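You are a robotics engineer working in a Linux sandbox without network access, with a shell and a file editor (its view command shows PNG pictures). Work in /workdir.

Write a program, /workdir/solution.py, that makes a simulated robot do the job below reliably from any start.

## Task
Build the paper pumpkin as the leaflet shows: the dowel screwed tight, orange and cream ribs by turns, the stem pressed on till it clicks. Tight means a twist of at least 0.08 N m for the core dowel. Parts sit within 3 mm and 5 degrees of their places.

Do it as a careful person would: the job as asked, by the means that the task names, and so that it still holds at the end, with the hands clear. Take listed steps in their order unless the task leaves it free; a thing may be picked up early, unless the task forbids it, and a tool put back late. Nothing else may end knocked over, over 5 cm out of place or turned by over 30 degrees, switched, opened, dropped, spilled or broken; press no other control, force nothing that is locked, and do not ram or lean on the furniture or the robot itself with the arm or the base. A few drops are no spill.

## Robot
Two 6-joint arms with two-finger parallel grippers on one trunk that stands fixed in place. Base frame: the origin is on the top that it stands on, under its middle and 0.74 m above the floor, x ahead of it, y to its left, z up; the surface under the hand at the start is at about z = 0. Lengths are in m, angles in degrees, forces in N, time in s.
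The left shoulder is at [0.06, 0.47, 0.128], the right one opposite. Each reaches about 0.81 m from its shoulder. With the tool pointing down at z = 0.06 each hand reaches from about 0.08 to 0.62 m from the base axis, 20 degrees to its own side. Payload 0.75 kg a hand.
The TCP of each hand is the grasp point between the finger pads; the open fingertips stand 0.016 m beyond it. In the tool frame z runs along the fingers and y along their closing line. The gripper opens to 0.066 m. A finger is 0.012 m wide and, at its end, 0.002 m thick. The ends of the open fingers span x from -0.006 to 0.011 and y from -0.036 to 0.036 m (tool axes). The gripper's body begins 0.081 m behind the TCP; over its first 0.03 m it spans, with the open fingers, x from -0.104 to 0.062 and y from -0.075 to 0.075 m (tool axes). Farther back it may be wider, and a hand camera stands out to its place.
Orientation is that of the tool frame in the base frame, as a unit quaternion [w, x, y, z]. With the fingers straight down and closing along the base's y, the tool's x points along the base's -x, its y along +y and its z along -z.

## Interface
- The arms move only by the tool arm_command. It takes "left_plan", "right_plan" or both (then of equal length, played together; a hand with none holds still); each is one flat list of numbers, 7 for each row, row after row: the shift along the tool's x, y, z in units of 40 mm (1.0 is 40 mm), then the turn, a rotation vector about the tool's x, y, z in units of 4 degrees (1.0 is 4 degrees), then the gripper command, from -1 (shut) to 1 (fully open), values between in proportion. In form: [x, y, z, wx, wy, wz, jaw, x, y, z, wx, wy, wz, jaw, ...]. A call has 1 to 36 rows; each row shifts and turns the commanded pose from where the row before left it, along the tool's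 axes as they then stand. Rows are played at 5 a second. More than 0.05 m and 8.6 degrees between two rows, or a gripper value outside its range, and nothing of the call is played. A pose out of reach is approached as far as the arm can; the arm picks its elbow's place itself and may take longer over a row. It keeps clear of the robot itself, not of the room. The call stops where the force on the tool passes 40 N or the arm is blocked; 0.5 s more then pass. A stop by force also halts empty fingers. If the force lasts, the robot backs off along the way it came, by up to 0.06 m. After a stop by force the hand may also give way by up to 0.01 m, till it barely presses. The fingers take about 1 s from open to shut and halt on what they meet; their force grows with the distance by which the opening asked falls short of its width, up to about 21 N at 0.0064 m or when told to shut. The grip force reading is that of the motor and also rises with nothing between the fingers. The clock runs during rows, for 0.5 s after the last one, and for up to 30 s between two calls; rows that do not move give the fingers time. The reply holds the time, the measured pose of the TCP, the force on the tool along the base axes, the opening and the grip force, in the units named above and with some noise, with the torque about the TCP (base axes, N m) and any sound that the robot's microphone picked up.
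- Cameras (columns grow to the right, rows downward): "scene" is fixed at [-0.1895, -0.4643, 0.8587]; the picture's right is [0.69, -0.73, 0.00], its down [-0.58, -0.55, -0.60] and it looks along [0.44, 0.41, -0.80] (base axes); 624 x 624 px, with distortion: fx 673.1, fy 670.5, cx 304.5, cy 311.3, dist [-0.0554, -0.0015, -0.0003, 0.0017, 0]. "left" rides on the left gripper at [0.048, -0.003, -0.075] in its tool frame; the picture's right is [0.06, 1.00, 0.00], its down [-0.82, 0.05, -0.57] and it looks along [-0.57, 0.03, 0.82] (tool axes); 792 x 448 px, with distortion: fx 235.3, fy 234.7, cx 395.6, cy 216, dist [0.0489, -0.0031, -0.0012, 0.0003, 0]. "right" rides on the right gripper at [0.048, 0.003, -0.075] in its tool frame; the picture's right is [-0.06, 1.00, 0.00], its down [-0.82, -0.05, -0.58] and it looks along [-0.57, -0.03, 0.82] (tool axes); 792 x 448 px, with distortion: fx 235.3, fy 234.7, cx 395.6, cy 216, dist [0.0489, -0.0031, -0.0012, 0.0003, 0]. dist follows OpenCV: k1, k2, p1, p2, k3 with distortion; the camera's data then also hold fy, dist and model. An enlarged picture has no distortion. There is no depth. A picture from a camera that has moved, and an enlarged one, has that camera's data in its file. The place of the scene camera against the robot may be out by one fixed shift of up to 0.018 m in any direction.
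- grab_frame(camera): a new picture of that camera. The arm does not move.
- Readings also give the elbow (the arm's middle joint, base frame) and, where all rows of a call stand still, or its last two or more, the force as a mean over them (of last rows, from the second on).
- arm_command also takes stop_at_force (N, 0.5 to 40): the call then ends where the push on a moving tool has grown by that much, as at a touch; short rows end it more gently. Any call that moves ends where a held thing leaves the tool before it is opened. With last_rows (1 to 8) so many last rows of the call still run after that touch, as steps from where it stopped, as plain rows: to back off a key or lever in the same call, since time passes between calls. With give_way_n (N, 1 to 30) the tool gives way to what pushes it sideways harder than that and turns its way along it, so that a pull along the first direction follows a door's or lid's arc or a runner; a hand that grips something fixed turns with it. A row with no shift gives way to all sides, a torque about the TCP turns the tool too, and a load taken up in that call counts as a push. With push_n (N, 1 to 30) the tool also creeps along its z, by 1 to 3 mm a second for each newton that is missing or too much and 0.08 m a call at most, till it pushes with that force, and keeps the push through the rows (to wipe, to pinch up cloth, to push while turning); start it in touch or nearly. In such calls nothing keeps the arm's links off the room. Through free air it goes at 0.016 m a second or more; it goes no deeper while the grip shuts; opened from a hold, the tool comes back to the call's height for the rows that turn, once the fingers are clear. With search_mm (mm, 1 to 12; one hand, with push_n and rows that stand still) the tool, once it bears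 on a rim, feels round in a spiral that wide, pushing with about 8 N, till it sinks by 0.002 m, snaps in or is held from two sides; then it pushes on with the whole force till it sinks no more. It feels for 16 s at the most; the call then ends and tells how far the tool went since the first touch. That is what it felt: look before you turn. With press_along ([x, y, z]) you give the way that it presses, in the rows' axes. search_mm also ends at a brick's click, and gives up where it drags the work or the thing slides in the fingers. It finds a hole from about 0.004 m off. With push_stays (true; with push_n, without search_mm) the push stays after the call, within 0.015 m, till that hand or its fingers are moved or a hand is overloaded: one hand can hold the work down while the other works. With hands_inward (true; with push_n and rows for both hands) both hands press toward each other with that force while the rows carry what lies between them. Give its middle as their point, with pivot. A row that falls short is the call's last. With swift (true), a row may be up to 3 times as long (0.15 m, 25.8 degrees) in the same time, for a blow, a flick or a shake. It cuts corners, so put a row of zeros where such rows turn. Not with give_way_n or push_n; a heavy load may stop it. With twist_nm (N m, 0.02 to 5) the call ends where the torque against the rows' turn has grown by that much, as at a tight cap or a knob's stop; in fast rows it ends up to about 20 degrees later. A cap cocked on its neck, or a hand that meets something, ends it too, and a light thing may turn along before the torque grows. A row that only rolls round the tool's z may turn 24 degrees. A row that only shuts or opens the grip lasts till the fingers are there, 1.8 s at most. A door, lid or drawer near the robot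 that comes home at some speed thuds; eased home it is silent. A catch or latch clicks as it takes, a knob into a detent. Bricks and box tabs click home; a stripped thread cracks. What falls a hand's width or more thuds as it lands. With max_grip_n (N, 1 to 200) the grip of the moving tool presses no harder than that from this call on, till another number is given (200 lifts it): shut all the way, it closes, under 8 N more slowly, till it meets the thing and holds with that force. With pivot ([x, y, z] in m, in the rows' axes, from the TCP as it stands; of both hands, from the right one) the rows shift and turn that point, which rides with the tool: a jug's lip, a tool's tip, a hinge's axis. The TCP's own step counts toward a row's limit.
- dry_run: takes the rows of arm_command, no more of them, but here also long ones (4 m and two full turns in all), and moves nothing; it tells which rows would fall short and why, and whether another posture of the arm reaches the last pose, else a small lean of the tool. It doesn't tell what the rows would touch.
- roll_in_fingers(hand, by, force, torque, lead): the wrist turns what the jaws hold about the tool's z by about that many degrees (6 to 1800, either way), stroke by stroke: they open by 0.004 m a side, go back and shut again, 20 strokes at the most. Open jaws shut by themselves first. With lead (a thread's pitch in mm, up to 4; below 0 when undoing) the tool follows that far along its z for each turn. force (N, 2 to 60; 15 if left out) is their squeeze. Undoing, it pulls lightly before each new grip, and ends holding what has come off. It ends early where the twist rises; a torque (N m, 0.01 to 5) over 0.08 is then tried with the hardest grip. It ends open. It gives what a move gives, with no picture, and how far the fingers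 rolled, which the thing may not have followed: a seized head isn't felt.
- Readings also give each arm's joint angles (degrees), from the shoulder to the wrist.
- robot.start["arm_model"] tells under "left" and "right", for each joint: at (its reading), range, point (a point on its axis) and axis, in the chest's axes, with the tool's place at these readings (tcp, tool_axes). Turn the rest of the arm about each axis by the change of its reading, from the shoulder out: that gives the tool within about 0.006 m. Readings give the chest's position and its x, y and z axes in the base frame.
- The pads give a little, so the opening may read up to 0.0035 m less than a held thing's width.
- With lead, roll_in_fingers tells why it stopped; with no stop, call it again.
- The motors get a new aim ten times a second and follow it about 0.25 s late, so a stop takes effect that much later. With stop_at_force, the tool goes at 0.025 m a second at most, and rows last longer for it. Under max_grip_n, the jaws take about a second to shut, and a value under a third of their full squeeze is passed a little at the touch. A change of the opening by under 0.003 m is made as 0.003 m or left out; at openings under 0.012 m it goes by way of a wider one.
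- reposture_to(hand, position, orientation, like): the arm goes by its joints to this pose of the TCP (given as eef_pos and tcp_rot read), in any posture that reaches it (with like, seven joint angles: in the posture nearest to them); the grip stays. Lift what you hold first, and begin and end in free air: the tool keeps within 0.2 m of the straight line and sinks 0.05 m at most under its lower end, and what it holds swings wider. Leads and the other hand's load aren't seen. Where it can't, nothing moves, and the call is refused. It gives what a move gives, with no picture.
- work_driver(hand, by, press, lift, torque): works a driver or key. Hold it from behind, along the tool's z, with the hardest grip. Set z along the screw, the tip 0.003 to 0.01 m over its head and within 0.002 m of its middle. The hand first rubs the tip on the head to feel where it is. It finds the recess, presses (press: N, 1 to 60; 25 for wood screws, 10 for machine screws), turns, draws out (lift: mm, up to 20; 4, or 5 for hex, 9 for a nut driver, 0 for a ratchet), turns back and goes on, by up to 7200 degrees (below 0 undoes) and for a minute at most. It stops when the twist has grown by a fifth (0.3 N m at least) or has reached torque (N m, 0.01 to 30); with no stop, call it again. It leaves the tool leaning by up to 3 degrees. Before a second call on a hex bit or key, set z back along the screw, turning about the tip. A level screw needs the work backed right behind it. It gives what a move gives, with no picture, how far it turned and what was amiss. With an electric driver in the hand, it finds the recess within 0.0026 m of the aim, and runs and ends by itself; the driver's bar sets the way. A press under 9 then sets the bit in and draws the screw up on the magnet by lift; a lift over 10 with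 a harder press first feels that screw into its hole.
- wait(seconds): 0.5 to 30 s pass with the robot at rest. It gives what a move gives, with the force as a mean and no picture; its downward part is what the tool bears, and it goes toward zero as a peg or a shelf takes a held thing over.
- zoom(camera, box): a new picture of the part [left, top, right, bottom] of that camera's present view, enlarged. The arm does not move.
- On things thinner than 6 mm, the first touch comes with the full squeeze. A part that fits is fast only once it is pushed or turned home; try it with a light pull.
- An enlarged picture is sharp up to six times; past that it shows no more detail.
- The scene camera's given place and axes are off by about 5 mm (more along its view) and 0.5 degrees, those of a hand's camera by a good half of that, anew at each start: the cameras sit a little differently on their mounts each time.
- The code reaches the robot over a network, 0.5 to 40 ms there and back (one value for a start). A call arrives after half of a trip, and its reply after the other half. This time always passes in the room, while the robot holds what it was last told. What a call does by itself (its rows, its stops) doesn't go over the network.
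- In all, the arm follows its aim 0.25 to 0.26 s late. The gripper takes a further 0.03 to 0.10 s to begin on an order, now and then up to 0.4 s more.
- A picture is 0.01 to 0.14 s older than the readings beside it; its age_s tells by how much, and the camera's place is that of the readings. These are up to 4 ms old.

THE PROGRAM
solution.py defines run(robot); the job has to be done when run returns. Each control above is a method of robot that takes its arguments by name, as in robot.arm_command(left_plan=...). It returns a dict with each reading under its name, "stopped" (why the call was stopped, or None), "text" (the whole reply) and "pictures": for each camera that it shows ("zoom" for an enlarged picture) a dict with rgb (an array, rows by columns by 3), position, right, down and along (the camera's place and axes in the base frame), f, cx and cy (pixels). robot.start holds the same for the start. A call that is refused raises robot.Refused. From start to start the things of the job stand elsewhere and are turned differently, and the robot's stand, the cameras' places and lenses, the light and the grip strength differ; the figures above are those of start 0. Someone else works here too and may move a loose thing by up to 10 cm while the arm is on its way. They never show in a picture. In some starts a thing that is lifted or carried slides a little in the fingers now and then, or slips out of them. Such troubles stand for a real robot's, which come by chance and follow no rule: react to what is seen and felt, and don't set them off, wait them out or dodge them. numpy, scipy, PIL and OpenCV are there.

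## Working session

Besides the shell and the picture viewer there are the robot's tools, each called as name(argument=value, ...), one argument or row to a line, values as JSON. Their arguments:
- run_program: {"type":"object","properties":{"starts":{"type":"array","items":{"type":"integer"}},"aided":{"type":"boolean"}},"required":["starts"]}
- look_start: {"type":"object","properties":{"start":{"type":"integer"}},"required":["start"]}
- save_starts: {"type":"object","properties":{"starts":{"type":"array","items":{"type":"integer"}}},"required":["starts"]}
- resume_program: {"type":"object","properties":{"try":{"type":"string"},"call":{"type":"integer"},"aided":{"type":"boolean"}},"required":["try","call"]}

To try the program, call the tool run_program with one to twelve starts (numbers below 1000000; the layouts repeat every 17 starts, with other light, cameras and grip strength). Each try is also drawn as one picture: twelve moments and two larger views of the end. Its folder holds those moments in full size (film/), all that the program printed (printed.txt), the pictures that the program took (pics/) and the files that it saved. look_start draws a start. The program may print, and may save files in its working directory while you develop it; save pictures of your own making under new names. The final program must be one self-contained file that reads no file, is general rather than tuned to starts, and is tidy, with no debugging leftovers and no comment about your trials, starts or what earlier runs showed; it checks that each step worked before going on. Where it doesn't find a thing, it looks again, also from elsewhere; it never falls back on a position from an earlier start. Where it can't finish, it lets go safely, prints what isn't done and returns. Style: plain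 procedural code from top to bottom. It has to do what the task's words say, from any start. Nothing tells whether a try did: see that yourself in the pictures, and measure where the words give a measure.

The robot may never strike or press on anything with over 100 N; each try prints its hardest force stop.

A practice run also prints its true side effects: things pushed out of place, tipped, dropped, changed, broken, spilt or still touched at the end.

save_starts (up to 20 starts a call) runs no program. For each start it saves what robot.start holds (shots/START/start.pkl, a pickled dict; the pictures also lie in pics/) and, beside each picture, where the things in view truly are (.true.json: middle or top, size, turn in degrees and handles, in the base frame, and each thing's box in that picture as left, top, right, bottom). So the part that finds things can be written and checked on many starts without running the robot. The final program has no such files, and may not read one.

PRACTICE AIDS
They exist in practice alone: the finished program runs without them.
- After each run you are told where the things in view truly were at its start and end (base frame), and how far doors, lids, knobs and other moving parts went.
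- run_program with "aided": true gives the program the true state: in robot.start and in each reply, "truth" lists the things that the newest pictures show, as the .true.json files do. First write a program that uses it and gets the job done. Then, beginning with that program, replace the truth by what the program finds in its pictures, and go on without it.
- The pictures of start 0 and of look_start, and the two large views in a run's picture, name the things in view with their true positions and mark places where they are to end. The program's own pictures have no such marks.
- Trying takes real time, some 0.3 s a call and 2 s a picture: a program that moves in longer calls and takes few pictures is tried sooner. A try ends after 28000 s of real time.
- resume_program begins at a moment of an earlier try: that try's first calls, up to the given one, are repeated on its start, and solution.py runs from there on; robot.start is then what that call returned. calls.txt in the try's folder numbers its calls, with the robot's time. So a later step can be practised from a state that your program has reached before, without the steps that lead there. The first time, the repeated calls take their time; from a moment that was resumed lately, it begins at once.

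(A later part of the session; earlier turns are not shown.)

```bash
cd /workdir && cat src/d_vision.py src/e_motion.py
```

```text
# ---------------------------------------------------------------- seeing

def pixels(picture, points):
    """Where points, given in the camera's axes, lie in the picture."""
    return points[..., :2] / np.maximum(points[..., 2:], 1) * picture['f'] + [picture['cx'], picture['cy']]


def sample(image, spots):
    """The image at the given spots; zero outside it."""
    spots = np.float32(spots)
    values = cv2.remap(image, spots.reshape(len(spots), -1, 2), None, cv2.INTER_LINEAR)
    return values.reshape(spots.shape[:-1] + image.shape[2:])


def lens_pose(lens):
    pose = shift(*1000 * np.array(lens['position']))
    pose[:3, :3] = Rotation.from_matrix(np.transpose([lens['right'], lens['down'], lens['along']])).as_matrix()
    return pose


def photograph(eye, points=None, margin=12):
    """A picture of a hand's camera, enlarged so that it just holds the given points of the room."""
    lens = LINK['robot'].start['pictures'][eye]
    size = np.array(lens['rgb'].shape[1::-1])
    low, high = np.zeros(2), size
    if points is not None:
        spots = pixels(lens, apply(inv(where(eye + ' camera')), points))
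        spread = np.clip((spots - size / 2) / lens['f'], -2, 2)
        spots += spread * lens['f'] * lens['dist'][0] * (spread ** 2).sum(1, keepdims=True)
        low, high = np.clip(spots.min(0) - margin, 0, size), np.clip(spots.max(0) + margin, 0, size)
    half = size / 2 * max(((high - low) / size).max(), 1 / 6)
    middle = np.clip((low + high) / 2, half, size - half)
    reply = LINK['robot'].zoom(camera=eye, box=[int(value) for value in (*middle - half, *middle + half)])
    return develop(dict(reply['pictures']['zoom'], eye=eye, arms={side: dict(ARM[side]) for side in HANDS}))


def develop(picture):
    """Adds the picture's slopes of brightness and colour, and what the fingers leave free of it."""
    smooth = cv2.GaussianBlur(np.float32(picture['rgb']), (0, 0), .8)
    tones = cv2.transform(smooth, np.float32([[.33, .33, .33], [1, -1, 0], [.5, .5, -1]]))
    light = cv2.GaussianBlur(tones[..., 0], (0, 0), 5)[..., None] + 40
    picture['slopes'] = [cv2.Scharr(tones, -1, *way, scale=1 / 32) / light for way in ((1, 0), (0, 1))]
    picture['camera'] = camera = picture['eye'] + ' camera'
    free = np.zeros(light.shape[:2], np.float32)
    free[3:-3, 3:-3] = 1
    for pose, (edges, _) in hand_parts(inv(POSE[camera]), picture['arms'][picture['eye']]['width'])[:2]:
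        for part in (edges[:, 2] > -40, edges[:, 2] < -39):
            cv2.fillConvexPoly(free, cv2.convexHull(np.int32(pixels(picture, apply(pose, edges[part, :3])))), 0)
    doubt = np.sqrt(COVARIANCE[SPAN[camera], SPAN[camera]][:2, :2].trace())
    picture['free'] = cv2.erode(free, np.ones((int(picture['f'] * (.6 + doubt) / 45) + 3,) * 2))
    return picture


def grain(picture, blur):
    """The picture's edges as vectors at twice their angle, so that light and dark may swap."""
    if blur not in picture:
        across, down = picture['slopes']
        field = np.dstack([(across ** 2 - down ** 2).sum(2), 2 * (across * down).sum(2)])
        strength = norm(field, axis=2) + 1e-9
        field *= (np.clip((np.sqrt(strength) - .006) / .04, 0, 1) * picture['free'] / strength)[..., None]
        for width in BLURS:
            picture[width] = cv2.GaussianBlur(field, (0, 0), width) * np.float32(np.hypot(1, width / 1.5))
    return picture[blur]


def hidden(eye, points, solids):
    """Which points lie behind one of the solids."""
    result = np.zeros(len(points), bool)
    for planes in solids:
        near, far = planes[:, :3] @ eye + planes[:, 3], points @ planes[:, :3].T + planes[:, 3]
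        maybe = np.flatnonzero(~((near > 0) & (far > 0)).any(1))
        if len(maybe):
            far = far[maybe]
            crossing = near / (near - far + 1e-12)
            result[maybe] |= np.where(near > 0, crossing, 0).max(1) < np.where(far > 0, crossing, 1).min(1)
    return result


def edges_of(name):
    """A thing's edges; a rack or the plinth is seen together with the ribs and the dowel on it."""
    standing = [child for child in children(name) if KIND[child] in ('rib', 'dowel')]
    return join(SHAPES[KIND[name]], *[moved(POSE[child], SHAPES[KIND[child]]) for child in standing])[0]


def facing(edges, eye):
    """Which edges show from the eye, or from each of the eyes, if nothing is in the way."""
    first, second = (eye @ edges[:, k:k + 3].T > (edges[:, :3] * edges[:, k:k + 3]).sum(1) for k in (6, 9))
    return (first != second) | (first & (edges[:, 12] > 0))


def outline_in(picture, name, most=400):
    """The edges of a thing that should show in the picture, evenly spaced."""
    arms = picture['arms']
    camera, pose = where(picture['camera'], arms), where(name, arms)
    edges = edges_of(name)
    edges = edges[facing(edges, (inv(pose) @ camera)[:3, 3])]
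    spots, ends = (pixels(picture, apply(inv(camera) @ pose, edges[:, :3] + k * edges[:, 3:6])) for k in (0, 1))
    lengths = np.cumsum(norm(ends - spots, axis=1) * (sample(picture['free'], spots) > .9))
    edges = edges[np.diff(lengths // max(3, lengths[-1] / most), prepend=0) > 0]
    solids = solids_of(thing_parts(THINGS[:-2], arms), -.2)
    solids += solids_of([part for hand in HANDS if hand != picture['eye'] for part in arm_parts(hand, arms)], 1)
    return edges[~hidden(camera[:3, 3], apply(pose, edges[:, :3]), solids)]


def edge_geometry(picture, view, edges):
    """Each edge's spot and normal in the picture, and how far a twist of the thing moves it along that."""
    points = apply(view, edges[:, :3])
    spots = pixels(picture, points)
    normals = unit(pixels(picture, points + .1 * edges[:, 3:6] @ view[:3, :3].T) - spots)[:, ::-1] * [1, -1]
    depth = np.maximum(points[:, 2:], 1)
    pull = (np.c_[normals, -(normals * points[:, :2] / depth).sum(1)] * picture['f'] / depth) @ view[:3, :3]
    return spots, normals, np.c_[pull, np.cross(edges[:, :3], pull)]


def edges_near(picture, spots, normals, reach):
    """The offsets and strengths (0 to 1) of the four best edges across each spot."""
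    steps = np.arange(-reach - 1, reach + 2)
    line = spots[:, None, None] + normals[:, None, None] * steps[:, None, None]
    line = line + (normals[:, ::-1] * [1, -1])[:, None, None] * np.array([[-1.5], [0], [1.5]])
    right, down = (sample(slope, line).mean(2) for slope in picture['slopes'])
    cos, sin = normals.T[:, :, None, None]
    across, along = norm(right * cos + down * sin, axis=2), norm(down * cos - right * sin, axis=2)
    before, here, after = across[:, :-2], across[:, 1:-1], across[:, 2:]
    strengths = np.where((here > before) & (here >= after), here - 1.5 * along[:, 1:-1], 0)
    offsets = steps[1:-1] + np.clip(.5 * (before - after) / np.minimum(before - 2 * here + after, -1e-9), -1, 1)
    best = np.argsort(-strengths, 1)[:, :4]
    return np.take_along_axis(offsets, best, 1), np.clip((np.take_along_axis(strengths, best, 1) - .004) / .03, 0, 1)


BLURS = (6, 3, 1.5)


def likeness(picture, views, edges, blur):
    """How well the picture shows these edges, for each of many poses from the camera."""
    turns, shifts = np.float32(views[:, :3, :3]).transpose(0, 2, 1), np.float32(views[:, None, :3, 3])
    points, runs = np.float32(edges[:, :3]) @ turns + shifts, np.float32(edges[:, 3:6]) @ turns
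    spots = pixels(picture, points)
    right, down = (runs[..., k] * points[..., 2] - runs[..., 2] * points[..., k] for k in (0, 1))
    field = sample(grain(picture, blur), spots)
    match = (field[..., 0] * (down ** 2 - right ** 2) - field[..., 1] * 2 * right * down) / (right ** 2 + down ** 2 + 1e-9)
    return (np.clip(match, 0, 1) + .2 * (1 - sample(picture['free'], spots))).mean(1)


def search(picture, name, edges, view, ways, sizes):
    """The likeliest pose from the camera among those that the doubt allows."""
    edges = edges[::len(edges) // 120 + 1]

    def merit(draws, blur):
        return np.concatenate([likeness(picture, view @ motion(part @ ways.T), edges, blur) - .003 * (part ** 2).sum(1)
                               for part in np.array_split(draws, len(draws) // 1000 + 1)])

    draws = RANDOM.normal(0, 1.2, (int(np.clip(150 * np.maximum(sizes / 3, 1).prod(), 300, 80000)), 6))
    draws[0] = 0
    best = draws[np.argsort(-merit(draws, BLURS[0]))[:10 + len(draws) // 600]]
    for blur in np.repeat(BLURS, 3):
        draws = best[:, None] + RANDOM.normal(size=(len(best), 20, 6)) * np.minimum(.5, .5 * blur / sizes)
        draws[:, 0] = best
        merits = merit(draws.reshape(-1, 6), blur).reshape(len(best), -1)
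        best = draws[np.arange(len(best)), merits.argmax(1)]
    return view @ motion(ways @ best[merits.max(1).argmax()])


def doubt_in(picture, name, edges):
    """The independent ways in which a thing may be off in the picture, and their sizes in pixels."""
    view, follows = relation(name, picture['camera'], picture['arms'])
    root = np.linalg.cholesky(follows @ COVARIANCE @ follows.T + 1e-10 * np.eye(6))
    _, sizes, ways = np.linalg.svd(edge_geometry(picture, view, edges)[2] @ root, full_matrices=False)
    return root @ ways.T, sizes / np.sqrt(len(edges)) + 1e-6


def correct(before, change):
    """Sets every pose to what it was, moved by the filter's change."""
    poses, zeros = before
    for name, step in zip(BLOCKS, motion(change.reshape(-1, 6))):
        if name in poses:
            POSE[name] = poses[name] @ step
    for hand in HANDS:
        ZEROS[hand] = zeros[hand] + change[SPAN[hand + ' zeros']]


def track(picture, name, needed=.45, roam=True):
    """Fits a thing to the picture. Gives the share of its edges that were found, or None if it is out of view.

    What is known changes only if that share is at least the needed one."""
    edges = outline_in(picture, name)
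    if len(edges) < 20:
        return None
    camera, arms = picture['camera'], picture['arms']
    before, change = (dict(POSE), dict(ZEROS)), np.zeros(len(COVARIANCE))
    view, follows = relation(name, camera, arms)

    def step(weight, pull):
        gain = COVARIANCE @ follows.T @ inv(np.eye(6) + weight @ follows @ COVARIANCE @ follows.T)
        change[:] = gain @ (pull + weight @ follows @ change)
        correct(before, change)
        return gain @ weight @ follows, *relation(name, camera, arms)

    ways, sizes = doubt_in(picture, name, edges)
    if roam and sizes[0] > 1.5:
        found = search(picture, name, edges, view, ways, sizes)
        rows = edge_geometry(picture, found, edges)[2]
        for _ in range(4):
            _, view, follows = step(rows.T @ rows / 30, rows.T @ rows / 30 @ twist(inv(view) @ found))
    for reach in (7, 4, 3):
        edges = outline_in(picture, name)
        if len(edges) < 20:
            correct(before, 0 * change)
            return None
        spots, normals, rows = edge_geometry(picture, view, edges)
        noise = np.hypot(.5, .12 * norm(rows[:, :3], axis=1))
        offsets, strengths = edges_near(picture, spots, normals, reach)
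        for width in (.8, .55, .4):
            gone = ((pixels(picture, apply(view, edges[:, :3])) - spots) * normals).sum(1)
            misses = offsets - gone[:, None]
            trust = strengths / (1 + (misses / (width * reach)) ** 2) ** 2
            chosen = np.arange(len(edges)), trust.argmax(1)
            weights = trust[chosen] / noise ** 2 / (1 + trust[chosen].sum() / 60)
            learnt, view, follows = step(rows.T * weights @ rows, rows.T @ (weights * misses[chosen]))
    share = np.mean((abs(misses[chosen]) < 2 * noise) & (strengths[chosen] > .1))
    if share >= needed:
        COVARIANCE[:] -= learnt @ COVARIANCE
        COVARIANCE[:] = (COVARIANCE + COVARIANCE.T) / 2
    else:
        correct(before, 0 * change)
    return share


# ---------------------------------------------------------------- moving

SLACK = np.radians([5, 5, 1.5, 5, 3, 5])
STIFFNESS = np.array([43e3, 265e3, 227e3, 78e3, 37e3, 10e3])


def shoulder(hand):
    return shift(60, 470 * HANDS[hand], 128)


def reading(reply, hand):
    """The tool's pose from the shoulder, as the motors tell it."""
    pose = shift(*1000 * np.array(reply[hand + '_eef_pos']))
    pose[:3, :3] = Rotation.from_quat(np.roll(reply[hand + '_tcp_rot'], -1)).as_matrix()
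    return inv(shoulder(hand)) @ pose


def note(reply):
    """Takes in the readings of a reply."""
    for hand in HANDS:
        ARM[hand].update(joints=joints_for(reading(reply, hand)), width=1000 * reply[hand + '_gripper_width'],
                         force=np.array(reply.get(hand + '_mean force', reply[hand + '_ft_force'])),
                         torque=np.array(reply[hand + '_ft_torque']))
        assume(hand, hand + ' foot', SAME, (.2, .2, .2, .07, .07, .07))
    return reply


def posture(hand, tool):
    """The joint readings at which the tool truly has this pose in the room."""
    joints = joints_for(inv(POSE[hand + ' foot']) @ tool) - ZEROS[hand]
    return np.radians(wrap(np.degrees(joints)))


def tool_at(hand, joints):
    return POSE[hand + ' foot'] @ links(joints + ZEROS[hand])[-1]


def leeway(hand, tool):
    """How many degrees the joints stay short of their limits; below 0 the pose is out of reach."""
    joints = posture(hand, tool)
    return np.degrees(np.minimum(joints - LOWEST, HIGHEST - joints).min())


def softness(joints, push=0):
    """How far the joints' aims must lead to bear the arm and push down, and their play from friction."""
    poses = links(joints)
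    tip, span = apply(poses[-1], TIP), norm(poses[3][:2, 3] + poses[-1][:2, 3]) / 2
    torques = [pose[:3, axis] @ np.cross(tip - pose[:3, 3], -push * Z) for pose, axis in zip(poses, AXES)]
    lead = torques / STIFFNESS + np.radians([0, -.0035, .0013, 0, 0, 0]) * span
    return lead, np.radians([.15, .3 + .0017 * span, .5, .16, .3, .14])


def aim_at_reading(hand, reply):
    ARM[hand].update(aim=reading(reply, hand), side=np.zeros(6))


def rebase(hand, reply):
    """Makes the arm aim at where it is, when its aim has been lost track of."""
    aim_at_reading(hand, reply)
    try:
        note(LINK['robot'].reposture_to(hand=hand, position=reply[hand + '_eef_pos'],
                                        orientation=reply[hand + '_tcp_rot'], like=reply[hand + '_joint angles']))
    except LINK['robot'].Refused:
        pass


def play(hand, steps, **options):
    """Sends steps of the aim to the robot, as rows."""
    jaw = np.clip(ARM[hand]['opening'] / 33 - 1, -1, 1)
    for first in range(0, len(steps), 36):
        rows = [[*step[:3] / 40, *np.degrees(step[3:]) / 4, jaw] for step in steps[first:first + 36]]
        reply = note(LINK['robot'].arm_command(**{hand + '_plan': np.ravel(rows).tolist()}, **options))
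        if reply['stopped']:
            aim_at_reading(hand, reply)
            raise Trouble(f'the {hand} arm {reply["stopped"]}')
        if 'out of reach' in reply['text']:
            rebase(hand, reply)
            raise Trouble(f'the {hand} arm fell short')
    return reply


def drive(hand, postures, push=0, learn=1, **options):
    """Takes the arm through the postures, a row each, leading every joint by its sag and its play.

    In free air, a share of what the arm misses at the end is learnt for the next move."""
    arm, steps = ARM[hand], []
    for before, joints in zip([arm['joints'], *postures], postures):
        lead, spare = softness(joints, push)
        arm['side'] = np.clip(arm['side'] + np.degrees(joints - before) / .03, -1, 1)
        aim, length = links(joints + lead + arm['bias'] + arm['side'] * (spare + arm['play']))[-1], 2
        while length > 1:
            step = twist(inv(arm['aim']) @ aim)
            length = max(norm(step[:3]) / 48, np.degrees(norm(step[3:])) / 8.4, 1)
            steps.append(step / np.ceil(length))
            arm['aim'] = arm['aim'] @ motion(steps[-1])
    reply = play(hand, steps, **options)
    miss = learn * np.clip(postures[-1] - arm['joints'], -.03, .03)
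    arm['bias'] = arm['bias'] + .33 * miss * abs(arm['side'])
    arm['play'] = np.clip(arm['play'] + .08 * miss * arm['side'], -spare / 2, spare / 2)
    return reply


def paced(postures, pace):
    """Rows along a list of postures, at most about pace mm apart, easing in and out."""
    fine = np.vstack([np.linspace(a, b, 12, endpoint=False) for a, b in zip(postures, postures[1:])] + [postures[-1]])
    poses = [links(joints)[-1] for joints in fine]
    steps = np.array([twist(inv(a) @ b) for a, b in zip(poses, poses[1:])])
    costs = np.maximum(norm(steps[:, :3], axis=1) / pace, np.degrees(norm(steps[:, 3:], axis=1)) / min(7.5, pace))
    progress = np.r_[0, np.cumsum(costs + 1e-9)]
    count = int(np.ceil(progress[-1] + .9))
    strides = np.minimum(1, .5 * np.minimum(np.arange(count) + 1, count - np.arange(count)))
    marks = np.cumsum(strides) / strides.sum() * progress[-1]
    return list(np.transpose([np.interp(marks, progress, column) for column in fine.T]))


def surroundings(hand, ignore=(), extra=()):
    """The points and solids of all that this hand must not touch."""
    parts = thing_parts([name for name in THINGS if name not in family(hand) and name not in ignore])
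    parts += arm_parts(OTHER[hand]) * (OTHER[hand] not in ignore) + [(POSE[hand + ' foot'], FOOT)] + list(extra)
    room = [np.array([[0., 0, 1, -LINK['floor']]]), np.array([[0., 1, 0, 610]])]
    return points_of(parts, 6), solids_of(parts) + room


def bare_clearance(tool, around, width, load=()):
    """The room left round a hand at a pose."""
    parts = hand_parts(tool, width) + [(tool @ POSE[name], SHAPES[KIND[name]]) for name in load]
    points = points_of(parts)
    near = around[0][((around[0] > points.min(0) - 30) & (around[0] < points.max(0) + 30)).all(1)]
    return min(distance(points, around[1]), distance(near, solids_of(parts)) if len(near) else 60)


def clearance(hand, tool, around):
    """The room left round the hand, and what it holds, at a pose."""
    return bare_clearance(tool, around, max(ARM[hand]['width'], ARM[hand]['opening']), children(hand))


def raised(hand, tool, height, spare=0):
    """The pose that much higher, leaning toward the shoulder as far as the reach demands."""
    tool = shift(0, 0, height) @ tool
    hinge = unit(np.cross(tool[:3, 3] - shoulder(hand)[:3, 3], Z))
    for _ in range(40):
        joints = posture(hand, tool)
        if np.degrees(min(joints[2] - LOWEST[2], HIGHEST[4] - joints[4])) > spare:
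            break
        tool = about(apply(tool, [0, 0, 60]), turn(hinge, 1)) @ tool
    return tool


def room_along(hand, postures, around):
    """The least clearance on the way through these postures."""
    room = 60
    for start, end in zip(postures, postures[1:]):
        way = np.linspace(start, end, 3 + int(np.max(abs(end - start) * [25, 25, 20, 15, 15, 6])))
        for joints in way[RANDOM.permutation(len(way))]:
            room = min(room, clearance(hand, tool_at(hand, joints), around))
            if room < 8:
                return room
    return room


def travel(hand, tool, pace=30):
    """Goes to a pose through free air: up as far as needed, across (if need be by a detour), and down."""
    around, here = surroundings(hand), where(hand)
    best = -np.inf, None
    for attempt in range(160):
        level = min(here[2, 3], tool[2, 3]) + 20 * (attempt % 16)
        up, down = (column(hand, end, level - end[2, 3]) for end in (here, tool))
        detour = RANDOM.normal(0, (.1, .06, .06, .05, .05, 0)) * np.sqrt(attempt // 16)
        middle = np.clip((up[-1] + down[-1]) / 2 + detour, LOWEST, HIGHEST)
        room = room_along(hand, [up[-1], middle, down[-1]], around)
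        if room > best[0] + 2:
            best = room, up[1:] + [middle] + down[::-1]
        if room > 20:
            break
    if best[0] < 8:
        raise Trouble(f'the {hand} hand has no free way')
    drive(hand, paced([ARM[hand]['joints']] + best[1], pace))


def close_up(eye, *names, margin=14):
    points = np.vstack([cloud(name) for name in names])
    return photograph(eye, np.vstack([points + margin * way for way in (X, Y, Z, -X, -Y, -Z)]), 4)


def refit(name, pictures, doubt, axes=SAME, scales=(1, 3)):
    """Fits a thing that may have moved by about this doubt, or some times as far. Tells whether it was found."""
    before, best = snapshot(), (0, None)
    for scale in scales:
        for order in [pictures, pictures[::-1]][:len(pictures)]:
            loosen(name, np.multiply(doubt, scale), axes)
            shares = [share for share in [track(picture, name, .5) for picture in order] if share is not None] or [0]
            if min(shares) > .7:
                return True
            best = max(best, (np.mean(shares), snapshot()), key=lambda pair: pair[0])
            recall(before)
    if best[0] > .62:
        recall(best[1])
    return best[0] > .62


def glide(hand, tool, pace=8, **options):
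    """Goes straight to a pose, leaning where the reach demands it."""
    start = where(hand)
    poses = [start @ motion(twist(inv(start) @ tool) * share) for share in np.linspace(0, 1, 7)[1:]]
    postures = [np.clip(posture(hand, raised(hand, pose, 0, -1.2)), LOWEST - SLACK, HIGHEST + SLACK) for pose in poses]
    return drive(hand, paced([ARM[hand]['joints']] + postures, pace), **options)


def set_jaws(hand, opening, push=0):
    """Opens or shuts the fingers, with the arm at ease where it is."""
    ARM[hand].update(opening=opening, side=np.zeros(6))
    drive(hand, [ARM[hand]['joints']] * int(2 + abs(opening - ARM[hand]['width']) / 14), push, 0)


def column(hand, tool, height):
    """The postures from a pose straight up."""
    return [posture(hand, raised(hand, tool, level)) for level in np.linspace(0, max(height, 0), 6)]


def viewpoint(hand, target, span, azimuth, slant, roll):
    """The tool pose that shows a point above the fingers, from that far off and that way."""
    sight = shift(*target) @ turn(Z, azimuth) @ turn(Y, slant) @ turn(Z, roll - azimuth) @ shift(0, 0, span) @ turn(Y, 180)
    return sight @ turn(Y, 11) @ shift(*-POSE[hand + ' camera'][:3, 3])


def vantage(hand, points, span, slants=(0, 20, 40), dislike=lambda azimuth, slant: slant / 40, extra=(), screens=()):
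    """The handiest free pose from which the hand's camera sees these points."""
    target, around = (points.min(0) + points.max(0)) / 2, surroundings(hand, extra=extra)
    screens = solids_of(thing_parts(THINGS) + arm_parts(OTHER[hand]) + list(screens), -.3)
    views = []
    for slant in slants:
        for azimuth in range(0, 360, 20) if slant else (0,):
            eye = apply(viewpoint(hand, target, span, azimuth, slant, 0), POSE[hand + ' camera'][:3, 3])
            cost = dislike(azimuth, slant) + 5 * hidden(eye, points, screens).mean()
            for roll in range(0, 360, 30):
                tool = viewpoint(hand, target, span, azimuth, slant, roll)
                if leeway(hand, tool) > 3:
                    views.append((cost + .3 * abs(posture(hand, tool) - ARM[hand]['joints']).max(), len(views), tool))
    for _, _, tool in sorted(views):
        if clearance(hand, tool, around) > 30:
            return tool
    if span > 500:
        raise Trouble(f'the {hand} hand finds no place to look from')
    return vantage(hand, points, span * 1.25, {*slants, 30, 50}, dislike, extra)


def cloud(name, count=40):
    """Some points of a thing, in the room."""
    points = points_of(thing_parts([name]), 1)
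    return points[::len(points) // count + 1]


def park(hand):
    travel(hand, shift(350, 400 * HANDS[hand], 230) @ turn(Y, 180))
```

```bash
cd /workdir && cat src/f_start.py src/g_find.py src/h_handle.py
```

```text
# ---------------------------------------------------------------- getting to know the arms and the table

def on_table(doubt, degrees):
    return doubt, doubt, .02, .01, .01, degrees


def begin(robot):
    LINK.update(robot=robot, floor=150)
    POSE.clear()
    for hand in HANDS:
        camera, tool = lens_pose(robot.start['pictures'][hand]), reading(robot.start, hand)
        assume(hand + ' foot', None, shoulder(hand), (5, 5, 5, .4, .4, .4))
        assume(hand + ' camera', hand, inv(shoulder(hand) @ tool) @ camera, (3, 3, 5, .35, .35, .35))
        COVARIANCE[SPAN[hand + ' zeros'], SPAN[hand + ' zeros']] = np.diag(np.radians([2, 1, 1, 4, 2, 4]) ** 2)
        ZEROS[hand] = np.zeros(6)
        ARM[hand].update(opening=66, bias=np.radians([0, .4, -.25, 0, -.15, 0]), play=np.zeros(6))
        aim_at_reading(hand, robot.start)
    note(robot.start)
    assume('pole', None, SAME, np.zeros(6))
    assume('leaflet', None, shift(480, 0, 0), np.zeros(6))
    assume('plinth', None, shift(340, -40, 0), on_table(50, 12))


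def stock_rack(hand):
    """Expects a rack, with its parts, on the hand's own side of the table."""
    rack, side = hand + ' rack', HANDS[hand]
    assume(rack, None, shift(340, 255 * side - 45, 0) @ turn(Z, -90), on_table(30, 12))
    for i, rib in enumerate(RIBS[hand]):
        assume(rib, rack, shift(52 * side - 52.4, 43 * (i - 2), RACK_TOP), (.3, .3, .05, 1, .05, .5))
    if hand == 'left':
        assume('dowel', rack, shift(-60, 45, 4), (.5, .5, .1, 1, 1, .01))


def telling_view(hand, names, boldness):
    """Of some free views of these things, the one whose picture is least certain."""
    around, best = surroundings(hand), []
    while len(best) < 12:
        name = names[RANDOM.integers(len(names))]
        target = apply(where(name), [0, 0, 30])
        home = bearing(shoulder(hand)[:3, 3] - target)
        spin = boldness * RANDOM.uniform(-1, 1, 2)
        tool = viewpoint(hand, target, RANDOM.uniform(270, 370), home + 150 * spin[0], RANDOM.uniform(5, 42),
                         home + 180 + 170 * spin[1])
        if leeway(hand, tool) > 4 and abs(posture(hand, tool)[3]) < 1 and clearance(hand, tool, around) > 35:
            follows = relation(name, hand + ' camera', {hand: {'joints': posture(hand, tool)}})[1]
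            doubt = np.sqrt(np.diag(follows @ COVARIANCE @ follows.T) @ [1, 1, 1, 1e4, 1e4, 1e4])
            best.append((doubt / (6 + abs(posture(hand, tool) - ARM[hand]['joints']).max()), tool))
    return max(best, key=lambda pair: pair[0])[1]


def find_rack(hand):
    """Looks for the hand's rack from above. Its row of ribs also fits one place on, so that is tried too."""
    rack = hand + ' rack'
    for attempt in range(5):
        corners = apply(where(rack), [(x, y, 25) for x, y in rectangle(-110, 110, -110, 110)])
        travel(hand, vantage(hand, corners, 440, (0, 15, 30), lambda azimuth, slant:
                             abs(wrap(azimuth - 140 * attempt)) / 90 + (slant == 0) * 2 if attempt else slant / 30), 40)
        picture = photograph(hand)
        assume(rack, None, POSE[rack], on_table(35, 12))
        if (track(picture, rack, .6) or 0) >= .6:
            trials = []
            for pose in [POSE[rack] @ shift(0, 43 * step, 0) for step in range(-2, 3)]:
                assume(rack, None, pose, on_table(60, 12))
                trials.append((track(picture, rack, 2, False) or 0, len(trials), pose))
            POSE[rack] = max(trials)[2]
            if (track(picture, rack, .7, False) or 0) >= .7:
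                return
    raise Trouble(f'the {rack} is not to be found')


def calibrate(hand):
    """Learns the arm's errors from views of the plinth and of its rack."""
    known, good = ['plinth'], 0
    for _ in range(24):
        travel(hand, telling_view(hand, known, min(1, .15 + .25 * good)), 40)
        picture = photograph(hand)
        good += max([track(picture, name, .62) or 0 for name in known]) >= .62
        if good == 3 and len(known) == 1:
            stock_rack(hand)
            find_rack(hand)
            known.append(hand + ' rack')
        if good == 10:
            return
    raise Trouble(f'the {hand} hand does not find the plinth')


# ---------------------------------------------------------------- finding loose things
# A colour is a range of hue and of saturation. A look is its usual hue, the least and the most
# area that it shows, and the corners of its coloured part.

GREEN, BROWN = (98, 140, .33, 2), (28, 53, .22, .52)
LOOKS = {'crown': (GREEN, 121, 400, 2700), 'leaf': (GREEN, 110, 400, 2500),
         'stem': (BROWN, 43, 130, 1100), 'plinth': (BROWN, 41, 3000, 18000)}
COMPASS = circle(1, 24)


def colours(picture):
    """Hue and saturation of each pixel, against the white of the table."""
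    first = LINK['robot'].start['pictures'][picture['eye']]['rgb'].reshape(-1, 3)
    first = first[first.max(1) < 250]
    white = np.median(first[first.min(1) >= np.percentile(first.min(1), 85)], 0)
    tones = np.log((cv2.GaussianBlur(np.float32(picture['rgb']), (0, 0), 1.2) + 4) / (white + 4))
    warm, yellow = tones[..., 0] - tones[..., 1], tones[..., 1] - tones[..., 2]
    return bearing([warm, yellow]), np.hypot(warm, yellow)


def on_ground(picture, spots, height=12):
    """The points just above the table that lie at these spots of the picture."""
    camera = where(picture['camera'], picture['arms'])
    rays = np.c_[(spots - [picture['cx'], picture['cy']]) / picture['f'], np.ones(len(spots))] @ camera[:3, :3].T
    return camera[:3, 3] + rays * (height - camera[2, 3]) / np.minimum(rays[:, 2:], -.01)


def patches(picture, name):
    """The patches that may be this thing, likeliest first: each one's point in the room and its outline."""
    colour, usual, least, most = LOOKS[KIND[name]]
    hue, saturation = colours(picture)
    mask = np.uint8((hue > colour[0]) & (hue < colour[1]) & (saturation > colour[2]) & (saturation < colour[3]))
    camera = where(picture['camera'], picture['arms'])
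    alike = {'crown', *LEAVES} if colour == GREEN else {'plinth', 'stem', *RIBS['left']}
    for pose, (edges, _) in thing_parts(alike - {name}, picture['arms']):
        points = apply(inv(camera) @ pose, edges[:, :3])
        if points[:, 2].min() > 10:
            cv2.fillConvexPoly(mask, cv2.convexHull(np.int32(pixels(picture, points))), 0)
    brush = cv2.getStructuringElement(cv2.MORPH_ELLIPSE, (2 * int(.5 * picture['f'] / camera[2, 3]) + 3,) * 2)
    mask = cv2.morphologyEx(cv2.medianBlur(mask, 3), cv2.MORPH_OPEN, brush) * np.uint8(picture['free'])
    found = []
    for contour in cv2.findContours(mask, cv2.RETR_EXTERNAL, cv2.CHAIN_APPROX_NONE)[0]:
        ground = on_ground(picture, contour[:, 0])
        point = (ground.min(0) + ground.max(0)) / 2
        area = cv2.contourArea(np.float32(ground[:, :2])) * unit(camera[:3, 3] - point)[2]
        if (least < area < most and 0 < point[0] < 700 and -620 < point[1] < 560
                and not hidden(camera[:3, 3], point[None], solids_of(thing_parts(['leaflet'])))[0]):
            inside = cv2.drawContours(0 * mask, [contour], 0, 1, -1) * mask > 0
            found.append((abs(np.median(hue[inside]) - usual), len(found), point, contour[:, 0]))
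    return [(point, outline) for miss, _, point, outline in sorted(found) if miss < 8]


def poses_from_outlines(name, point, pictures, outlines):
    """The poses at which a thing would fill these outlines best."""
    corners = (prism(BLADE, 5, 7) if KIND[name] == 'leaf' else SHAPES[KIND[name]])[0][:, :3]
    corners = corners[ConvexHull(corners).vertices]
    centred = shift(*-(corners.min(0) + corners.max(0)) / 2)
    views = [inv(where(picture['camera'], picture['arms'])) for picture in pictures]
    extents = [(outline @ COMPASS.T).max(0) for outline in outlines]

    def misses(change, guess):
        return np.concatenate([
            ((pixels(picture, apply(view @ guess @ motion(change) @ centred, corners)) @ COMPASS.T).max(0) - extent)
            * apply(view, point)[2] / picture['f'] for picture, view, extent in zip(pictures, views, extents)])

    fits = []
    for yaw in range(0, 360, 60):
        for lean in (0, 90 if KIND[name] == 'stem' else 30, 180):
            guess = shift(*point) @ turn(Z, yaw) @ turn(X, lean)
            fit = least_squares(misses, np.zeros(6), args=(guess,), loss='soft_l1', f_scale=.5,
                                x_scale=[1, 1, 1, .05, .05, .05], max_nfev=25, ftol=1e-3)
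            fits.append((fit.cost, len(fits), guess @ motion(fit.x) @ centred))
    poses = []
    for cost, _, pose in sorted(fits):
        telling = [0, 2] if KIND[name] == 'leaf' else [2]
        if KIND[name] == 'crown' and tilt(pose) > 90:
            pose = pose @ about([0, 0, RING / 2], turn(X, 180))
        if cost < 2 * min(fits)[0] + 3 and all(abs(pose - other)[:3, telling].max() > .2 for other in poses):
            poses.append(pose)
    return poses[:4]


def try_pose(name, pose, pictures):
    """The share of a thing's edges that the pictures show near this pose, and the pose that they give."""
    before = snapshot()
    assume(name, None, pose, (1.5, 1.5, 1.5, 4, 4, {'crown': 10, 'plinth': 10, 'stem': .01}.get(KIND[name], 3)))
    result = np.mean([track(picture, name, 0) or 0 for picture in pictures]), POSE[name]
    recall(before)
    return result


def examine(hand, name, point):
    """Looks at a patch from three sides, and takes it for the thing if the shape fits."""
    pictures, outlines, sights = [], [], []

    def dislike(azimuth, slant):
        sight = (turn(Z, azimuth) @ turn(Y, slant))[:3, 2]
        return sum(3 * np.exp(-(norm(sight - other) / .55) ** 2) for other in sights)

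    for _ in range(3):
        travel(hand, vantage(hand, point + np.c_[circle(22, 8), np.full(8, 12)], 215, (20, 35), dislike), 40)
        picture = photograph(hand, point + 52 * np.vstack([np.c_[circle(1, 8), np.zeros(8)], Z]), 2)
        sights.append(unit(where(hand + ' camera')[:3, 3] - point))
        near = [(norm(middle - point), outline) for middle, outline in patches(picture, name)]
        gap, outline = min(near, key=lambda pair: pair[0], default=(99, None))
        if gap < 40:
            pictures.append(picture)
            outlines.append(outline)
    if len(pictures) > 1:
        share, pose = max((try_pose(name, pose, pictures) for pose in poses_from_outlines(name, point, pictures, outlines)),
                          key=lambda pair: pair[0])
        if share > .68:
            assume(name, None, pose, (.4, .4, .4, 1, 1, .01 if KIND[name] == 'stem' else 1))
            return True
    forget(name)
    return False


def nearest_hand(point):
    return 'left' if point[1] > 0 else 'right'


def find(names, places=()):
    """Searches the table for loose things, first at the given places."""
    for name in names:
        forget(name)
    table = [(230, 60), (250, 330), (260, -380), (440, -390), (200, -150), (420, -90), (430, 350), (420, 100)]
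    for attempt, (x, y) in enumerate([*places, *table, *table]):
        hand = nearest_hand((x, y))
        patch = np.c_[circle(170, 8) + (x, y), np.full(8, 25)]
        if where(OTHER[hand])[1, 3] * HANDS[hand] > -250:
            park(OTHER[hand])
        travel(hand, vantage(hand, patch, 370, (0, 20) if attempt < len(places) + len(table) else (35,)), 40)
        picture = photograph(hand, patch)
        for name in names:
            for point, _ in patches(picture, name)[:3]:
                if name not in POSE and point[1] * HANDS[hand] > -120:
                    examine(hand, name, point)
        if all(name in POSE for name in names):
            return
    raise Trouble('not to be found: ' + ', '.join(name for name in names if name not in POSE))


# ---------------------------------------------------------------- taking and setting down

WIDTH = {'plinth': 5.8, 'rib': 3, 'dowel': 18, 'crown': 48, 'leaf': 20, 'stem': 19}
SLIP = (3, .4, 4, 1.5, 6, 1.5)


def pinch(point, yaw, lean=0):
    """The tool pose with the fingertips' middle at a point, from above, its camera and its lean toward yaw."""
    return shift(*point) @ turn(Z, yaw) @ turn(Y, lean) @ turn(X, 180) @ shift(*-TIP)


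def grasps_of(name):
    """The ways to hold a thing: how much each is disliked, and the tool's pose from the thing."""
    kind = KIND[name]
    if kind == 'rib':
        return [(abs(lean) / 8 + (yaw == 0) / 2, pinch([42, 0, 78], yaw, lean)) for yaw in (0, 180) for lean in (0, -9, 9)]
    if kind == 'dowel':
        return [(0, pinch([0, 0, 78], yaw) @ shift(2.5, 0, 0)) for yaw in range(0, 360, 30)]
    if kind == 'plinth':
        return [(abs(lean) / 10, pinch([0, 0, PLINTH_TOP + 3.5 + abs(lean) / 15], yaw, lean))
                for yaw in range(0, 360, 20) for lean in (0, -12, 12, -24, 24)]
    if kind == 'stem':
        up = bearing(where(name)[2, :2])
        if tilt(where(name)) < 30:
            return [(abs(lean) / 15, pinch([0, 0, 25], yaw, lean) @ shift(0, 0, 7))
                    for yaw in range(0, 360, 30) for lean in (0, -15, 15, -30, 30)]
        return [(abs(lean) / 15, pinch([0, 0, 24], up + yaw + skew, lean * way) @ shift(0, 0, 4.5))
                for yaw, way in ((0, 1), (180, -1)) for lean in range(35, 146, 10) for skew in (0, -12, 12)]
    yaws = range(0, 360, 36) if kind == 'crown' else (0, 180, -12, 12, 168, 192)
    return [(abs(lean) / 12 + (kind == 'leaf' and yaw % 180 != 0), pinch([0, 0, 2 + abs(lean) / 16], yaw, lean))
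            for yaw in yaws for lean in range(-40, 41, 10)]


def strain(hand, tool, rise):
    """A dislike of poses near the joints' limits; infinite out of reach."""
    spare = min(leeway(hand, tool), leeway(hand, shift(0, 0, rise) @ tool))
    return np.inf if spare < 0 else 3 * np.exp(-spare / 6) + abs(posture(hand, tool)[3])


def choose(name, hands, grasps, goals, rise):
    """The handiest hand, grasp and goal (a pose in the room) for a thing, or None."""
    plans, held = [], PARENT[name] in HANDS
    for hand in hands:
        for number, (dislike, grasp) in enumerate(grasps):
            tool = where(name) @ grasp
            dislike += 0 if held else strain(hand, tool, 25)
            for goal in goals if dislike < np.inf else ():
                cost = dislike + strain(hand, goal @ grasp, rise)
                cost += .1 * abs(posture(hand, tool) - posture(hand, goal @ grasp))[5]
                plans += [(cost, len(plans), hand, number, goal)] * int(cost < np.inf)
    around = {hand: surroundings(hand, [name, OTHER[hand]]) for hand in hands}
    barred = set()
    for _, _, hand, number, goal in sorted(plans):
        grasp = grasps[number][1]
        if (hand, number) in barred:
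            continue
        if not held and bare_clearance(where(name) @ grasp, around[hand], WIDTH[KIND[name]] + 14) < -.6:
            barred.add((hand, number))
        elif bare_clearance(goal @ grasp, around[hand], WIDTH[KIND[name]] + 8) > (-2 if held else 0):
            return hand, grasp, goal


def attach(name, parent, doubt, axes=SAME):
    assume(name, parent, inv(where(parent)) @ where(name), doubt, axes)


def fingers_from(name):
    """The axes of the fingertips that hold a thing, from the thing."""
    return inv(POSE[name]) @ shift(*TIP)


def holding(hand, name):
    return abs(ARM[hand]['width'] + 1 - WIDTH[KIND[name]]) < 1.2 + WIDTH[KIND[name]] / 8


def make_way(hand, point):
    """Sends the other hand off if it is near where this one is to work."""
    if distance(point + np.outer([0, 100, 200, 300], Z), solids_of(arm_parts(OTHER[hand]), 100)) < 60:
        park(OTHER[hand])


def take(hand, name, grasp):
    """Comes down over a thing, looking on the way, and grips it. False if it is not where it was."""
    make_way(hand, where(name)[:3, 3])
    corners = apply(inv(grasp) @ inv(where(name)), cloud(name))
    height = TIP[2] - corners[abs(corners[:, 0]) < 25, 2].min() + 9

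    def backed(gap):
        return where(name) @ grasp @ shift(0, 0, -gap)

    def there():
        return refit(name, [close_up(hand, name)], on_table(1, 1) if name == 'plinth' else (.8, .8, .3, 1, .3, .7), scales=(1, 4))

    ARM[hand]['opening'] = min(66, WIDTH[KIND[name]] + 16)
    travel(hand, raised(hand, backed(height), 20))
    if not there():
        return False
    glide(hand, backed(height))
    if not there():
        return False
    for _ in range(4):
        glide(hand, backed(0), 6, learn=KIND[name] in ('rib', 'dowel'))
        miss = apply(inv(backed(0)) @ where(hand), TIP) - TIP
        log('miss', miss)
        if (abs(miss) < ((3, 1.6, 4) if KIND[name] == 'rib' else (1.8, 1.8, 1.8))).all():
            break
        glide(hand, backed(12))
    set_jaws(hand, 0)
    attach(name, hand, np.zeros(6))
    POSE[name] = shift(0, inv(grasp)[1, 3] - POSE[name][1, 3], 0) @ POSE[name]
    loosen(name, (.7, .5, .7, 1.5, 1.5, 2), fingers_from(name))
    return True


def lift(hand, height):
    """Goes straight up, till the readings show that the hand is there."""
    start = where(hand)
    for extra in (0, 5, 10):
        glide(hand, raised(hand, start, height + extra), 6, learn=0)
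        if where(hand)[2, 3] > start[2, 3] + height - 6:
            return
    raise Trouble(f'the {hand} hand does not come up')


def let_go(hand, name, parent, doubt):
    """Opens the fingers and draws them back."""
    set_jaws(hand, min(66, WIDTH[KIND[name]] + 10))
    corners = apply(inv(where(hand)), cloud(name))
    attach(name, parent, doubt)
    gap = TIP[2] - corners[abs(corners[:, 0]) < 25, 2].min() + 25
    glide(hand, raised(hand, where(hand) @ shift(0, 0, -gap), 0), learn=0)
```

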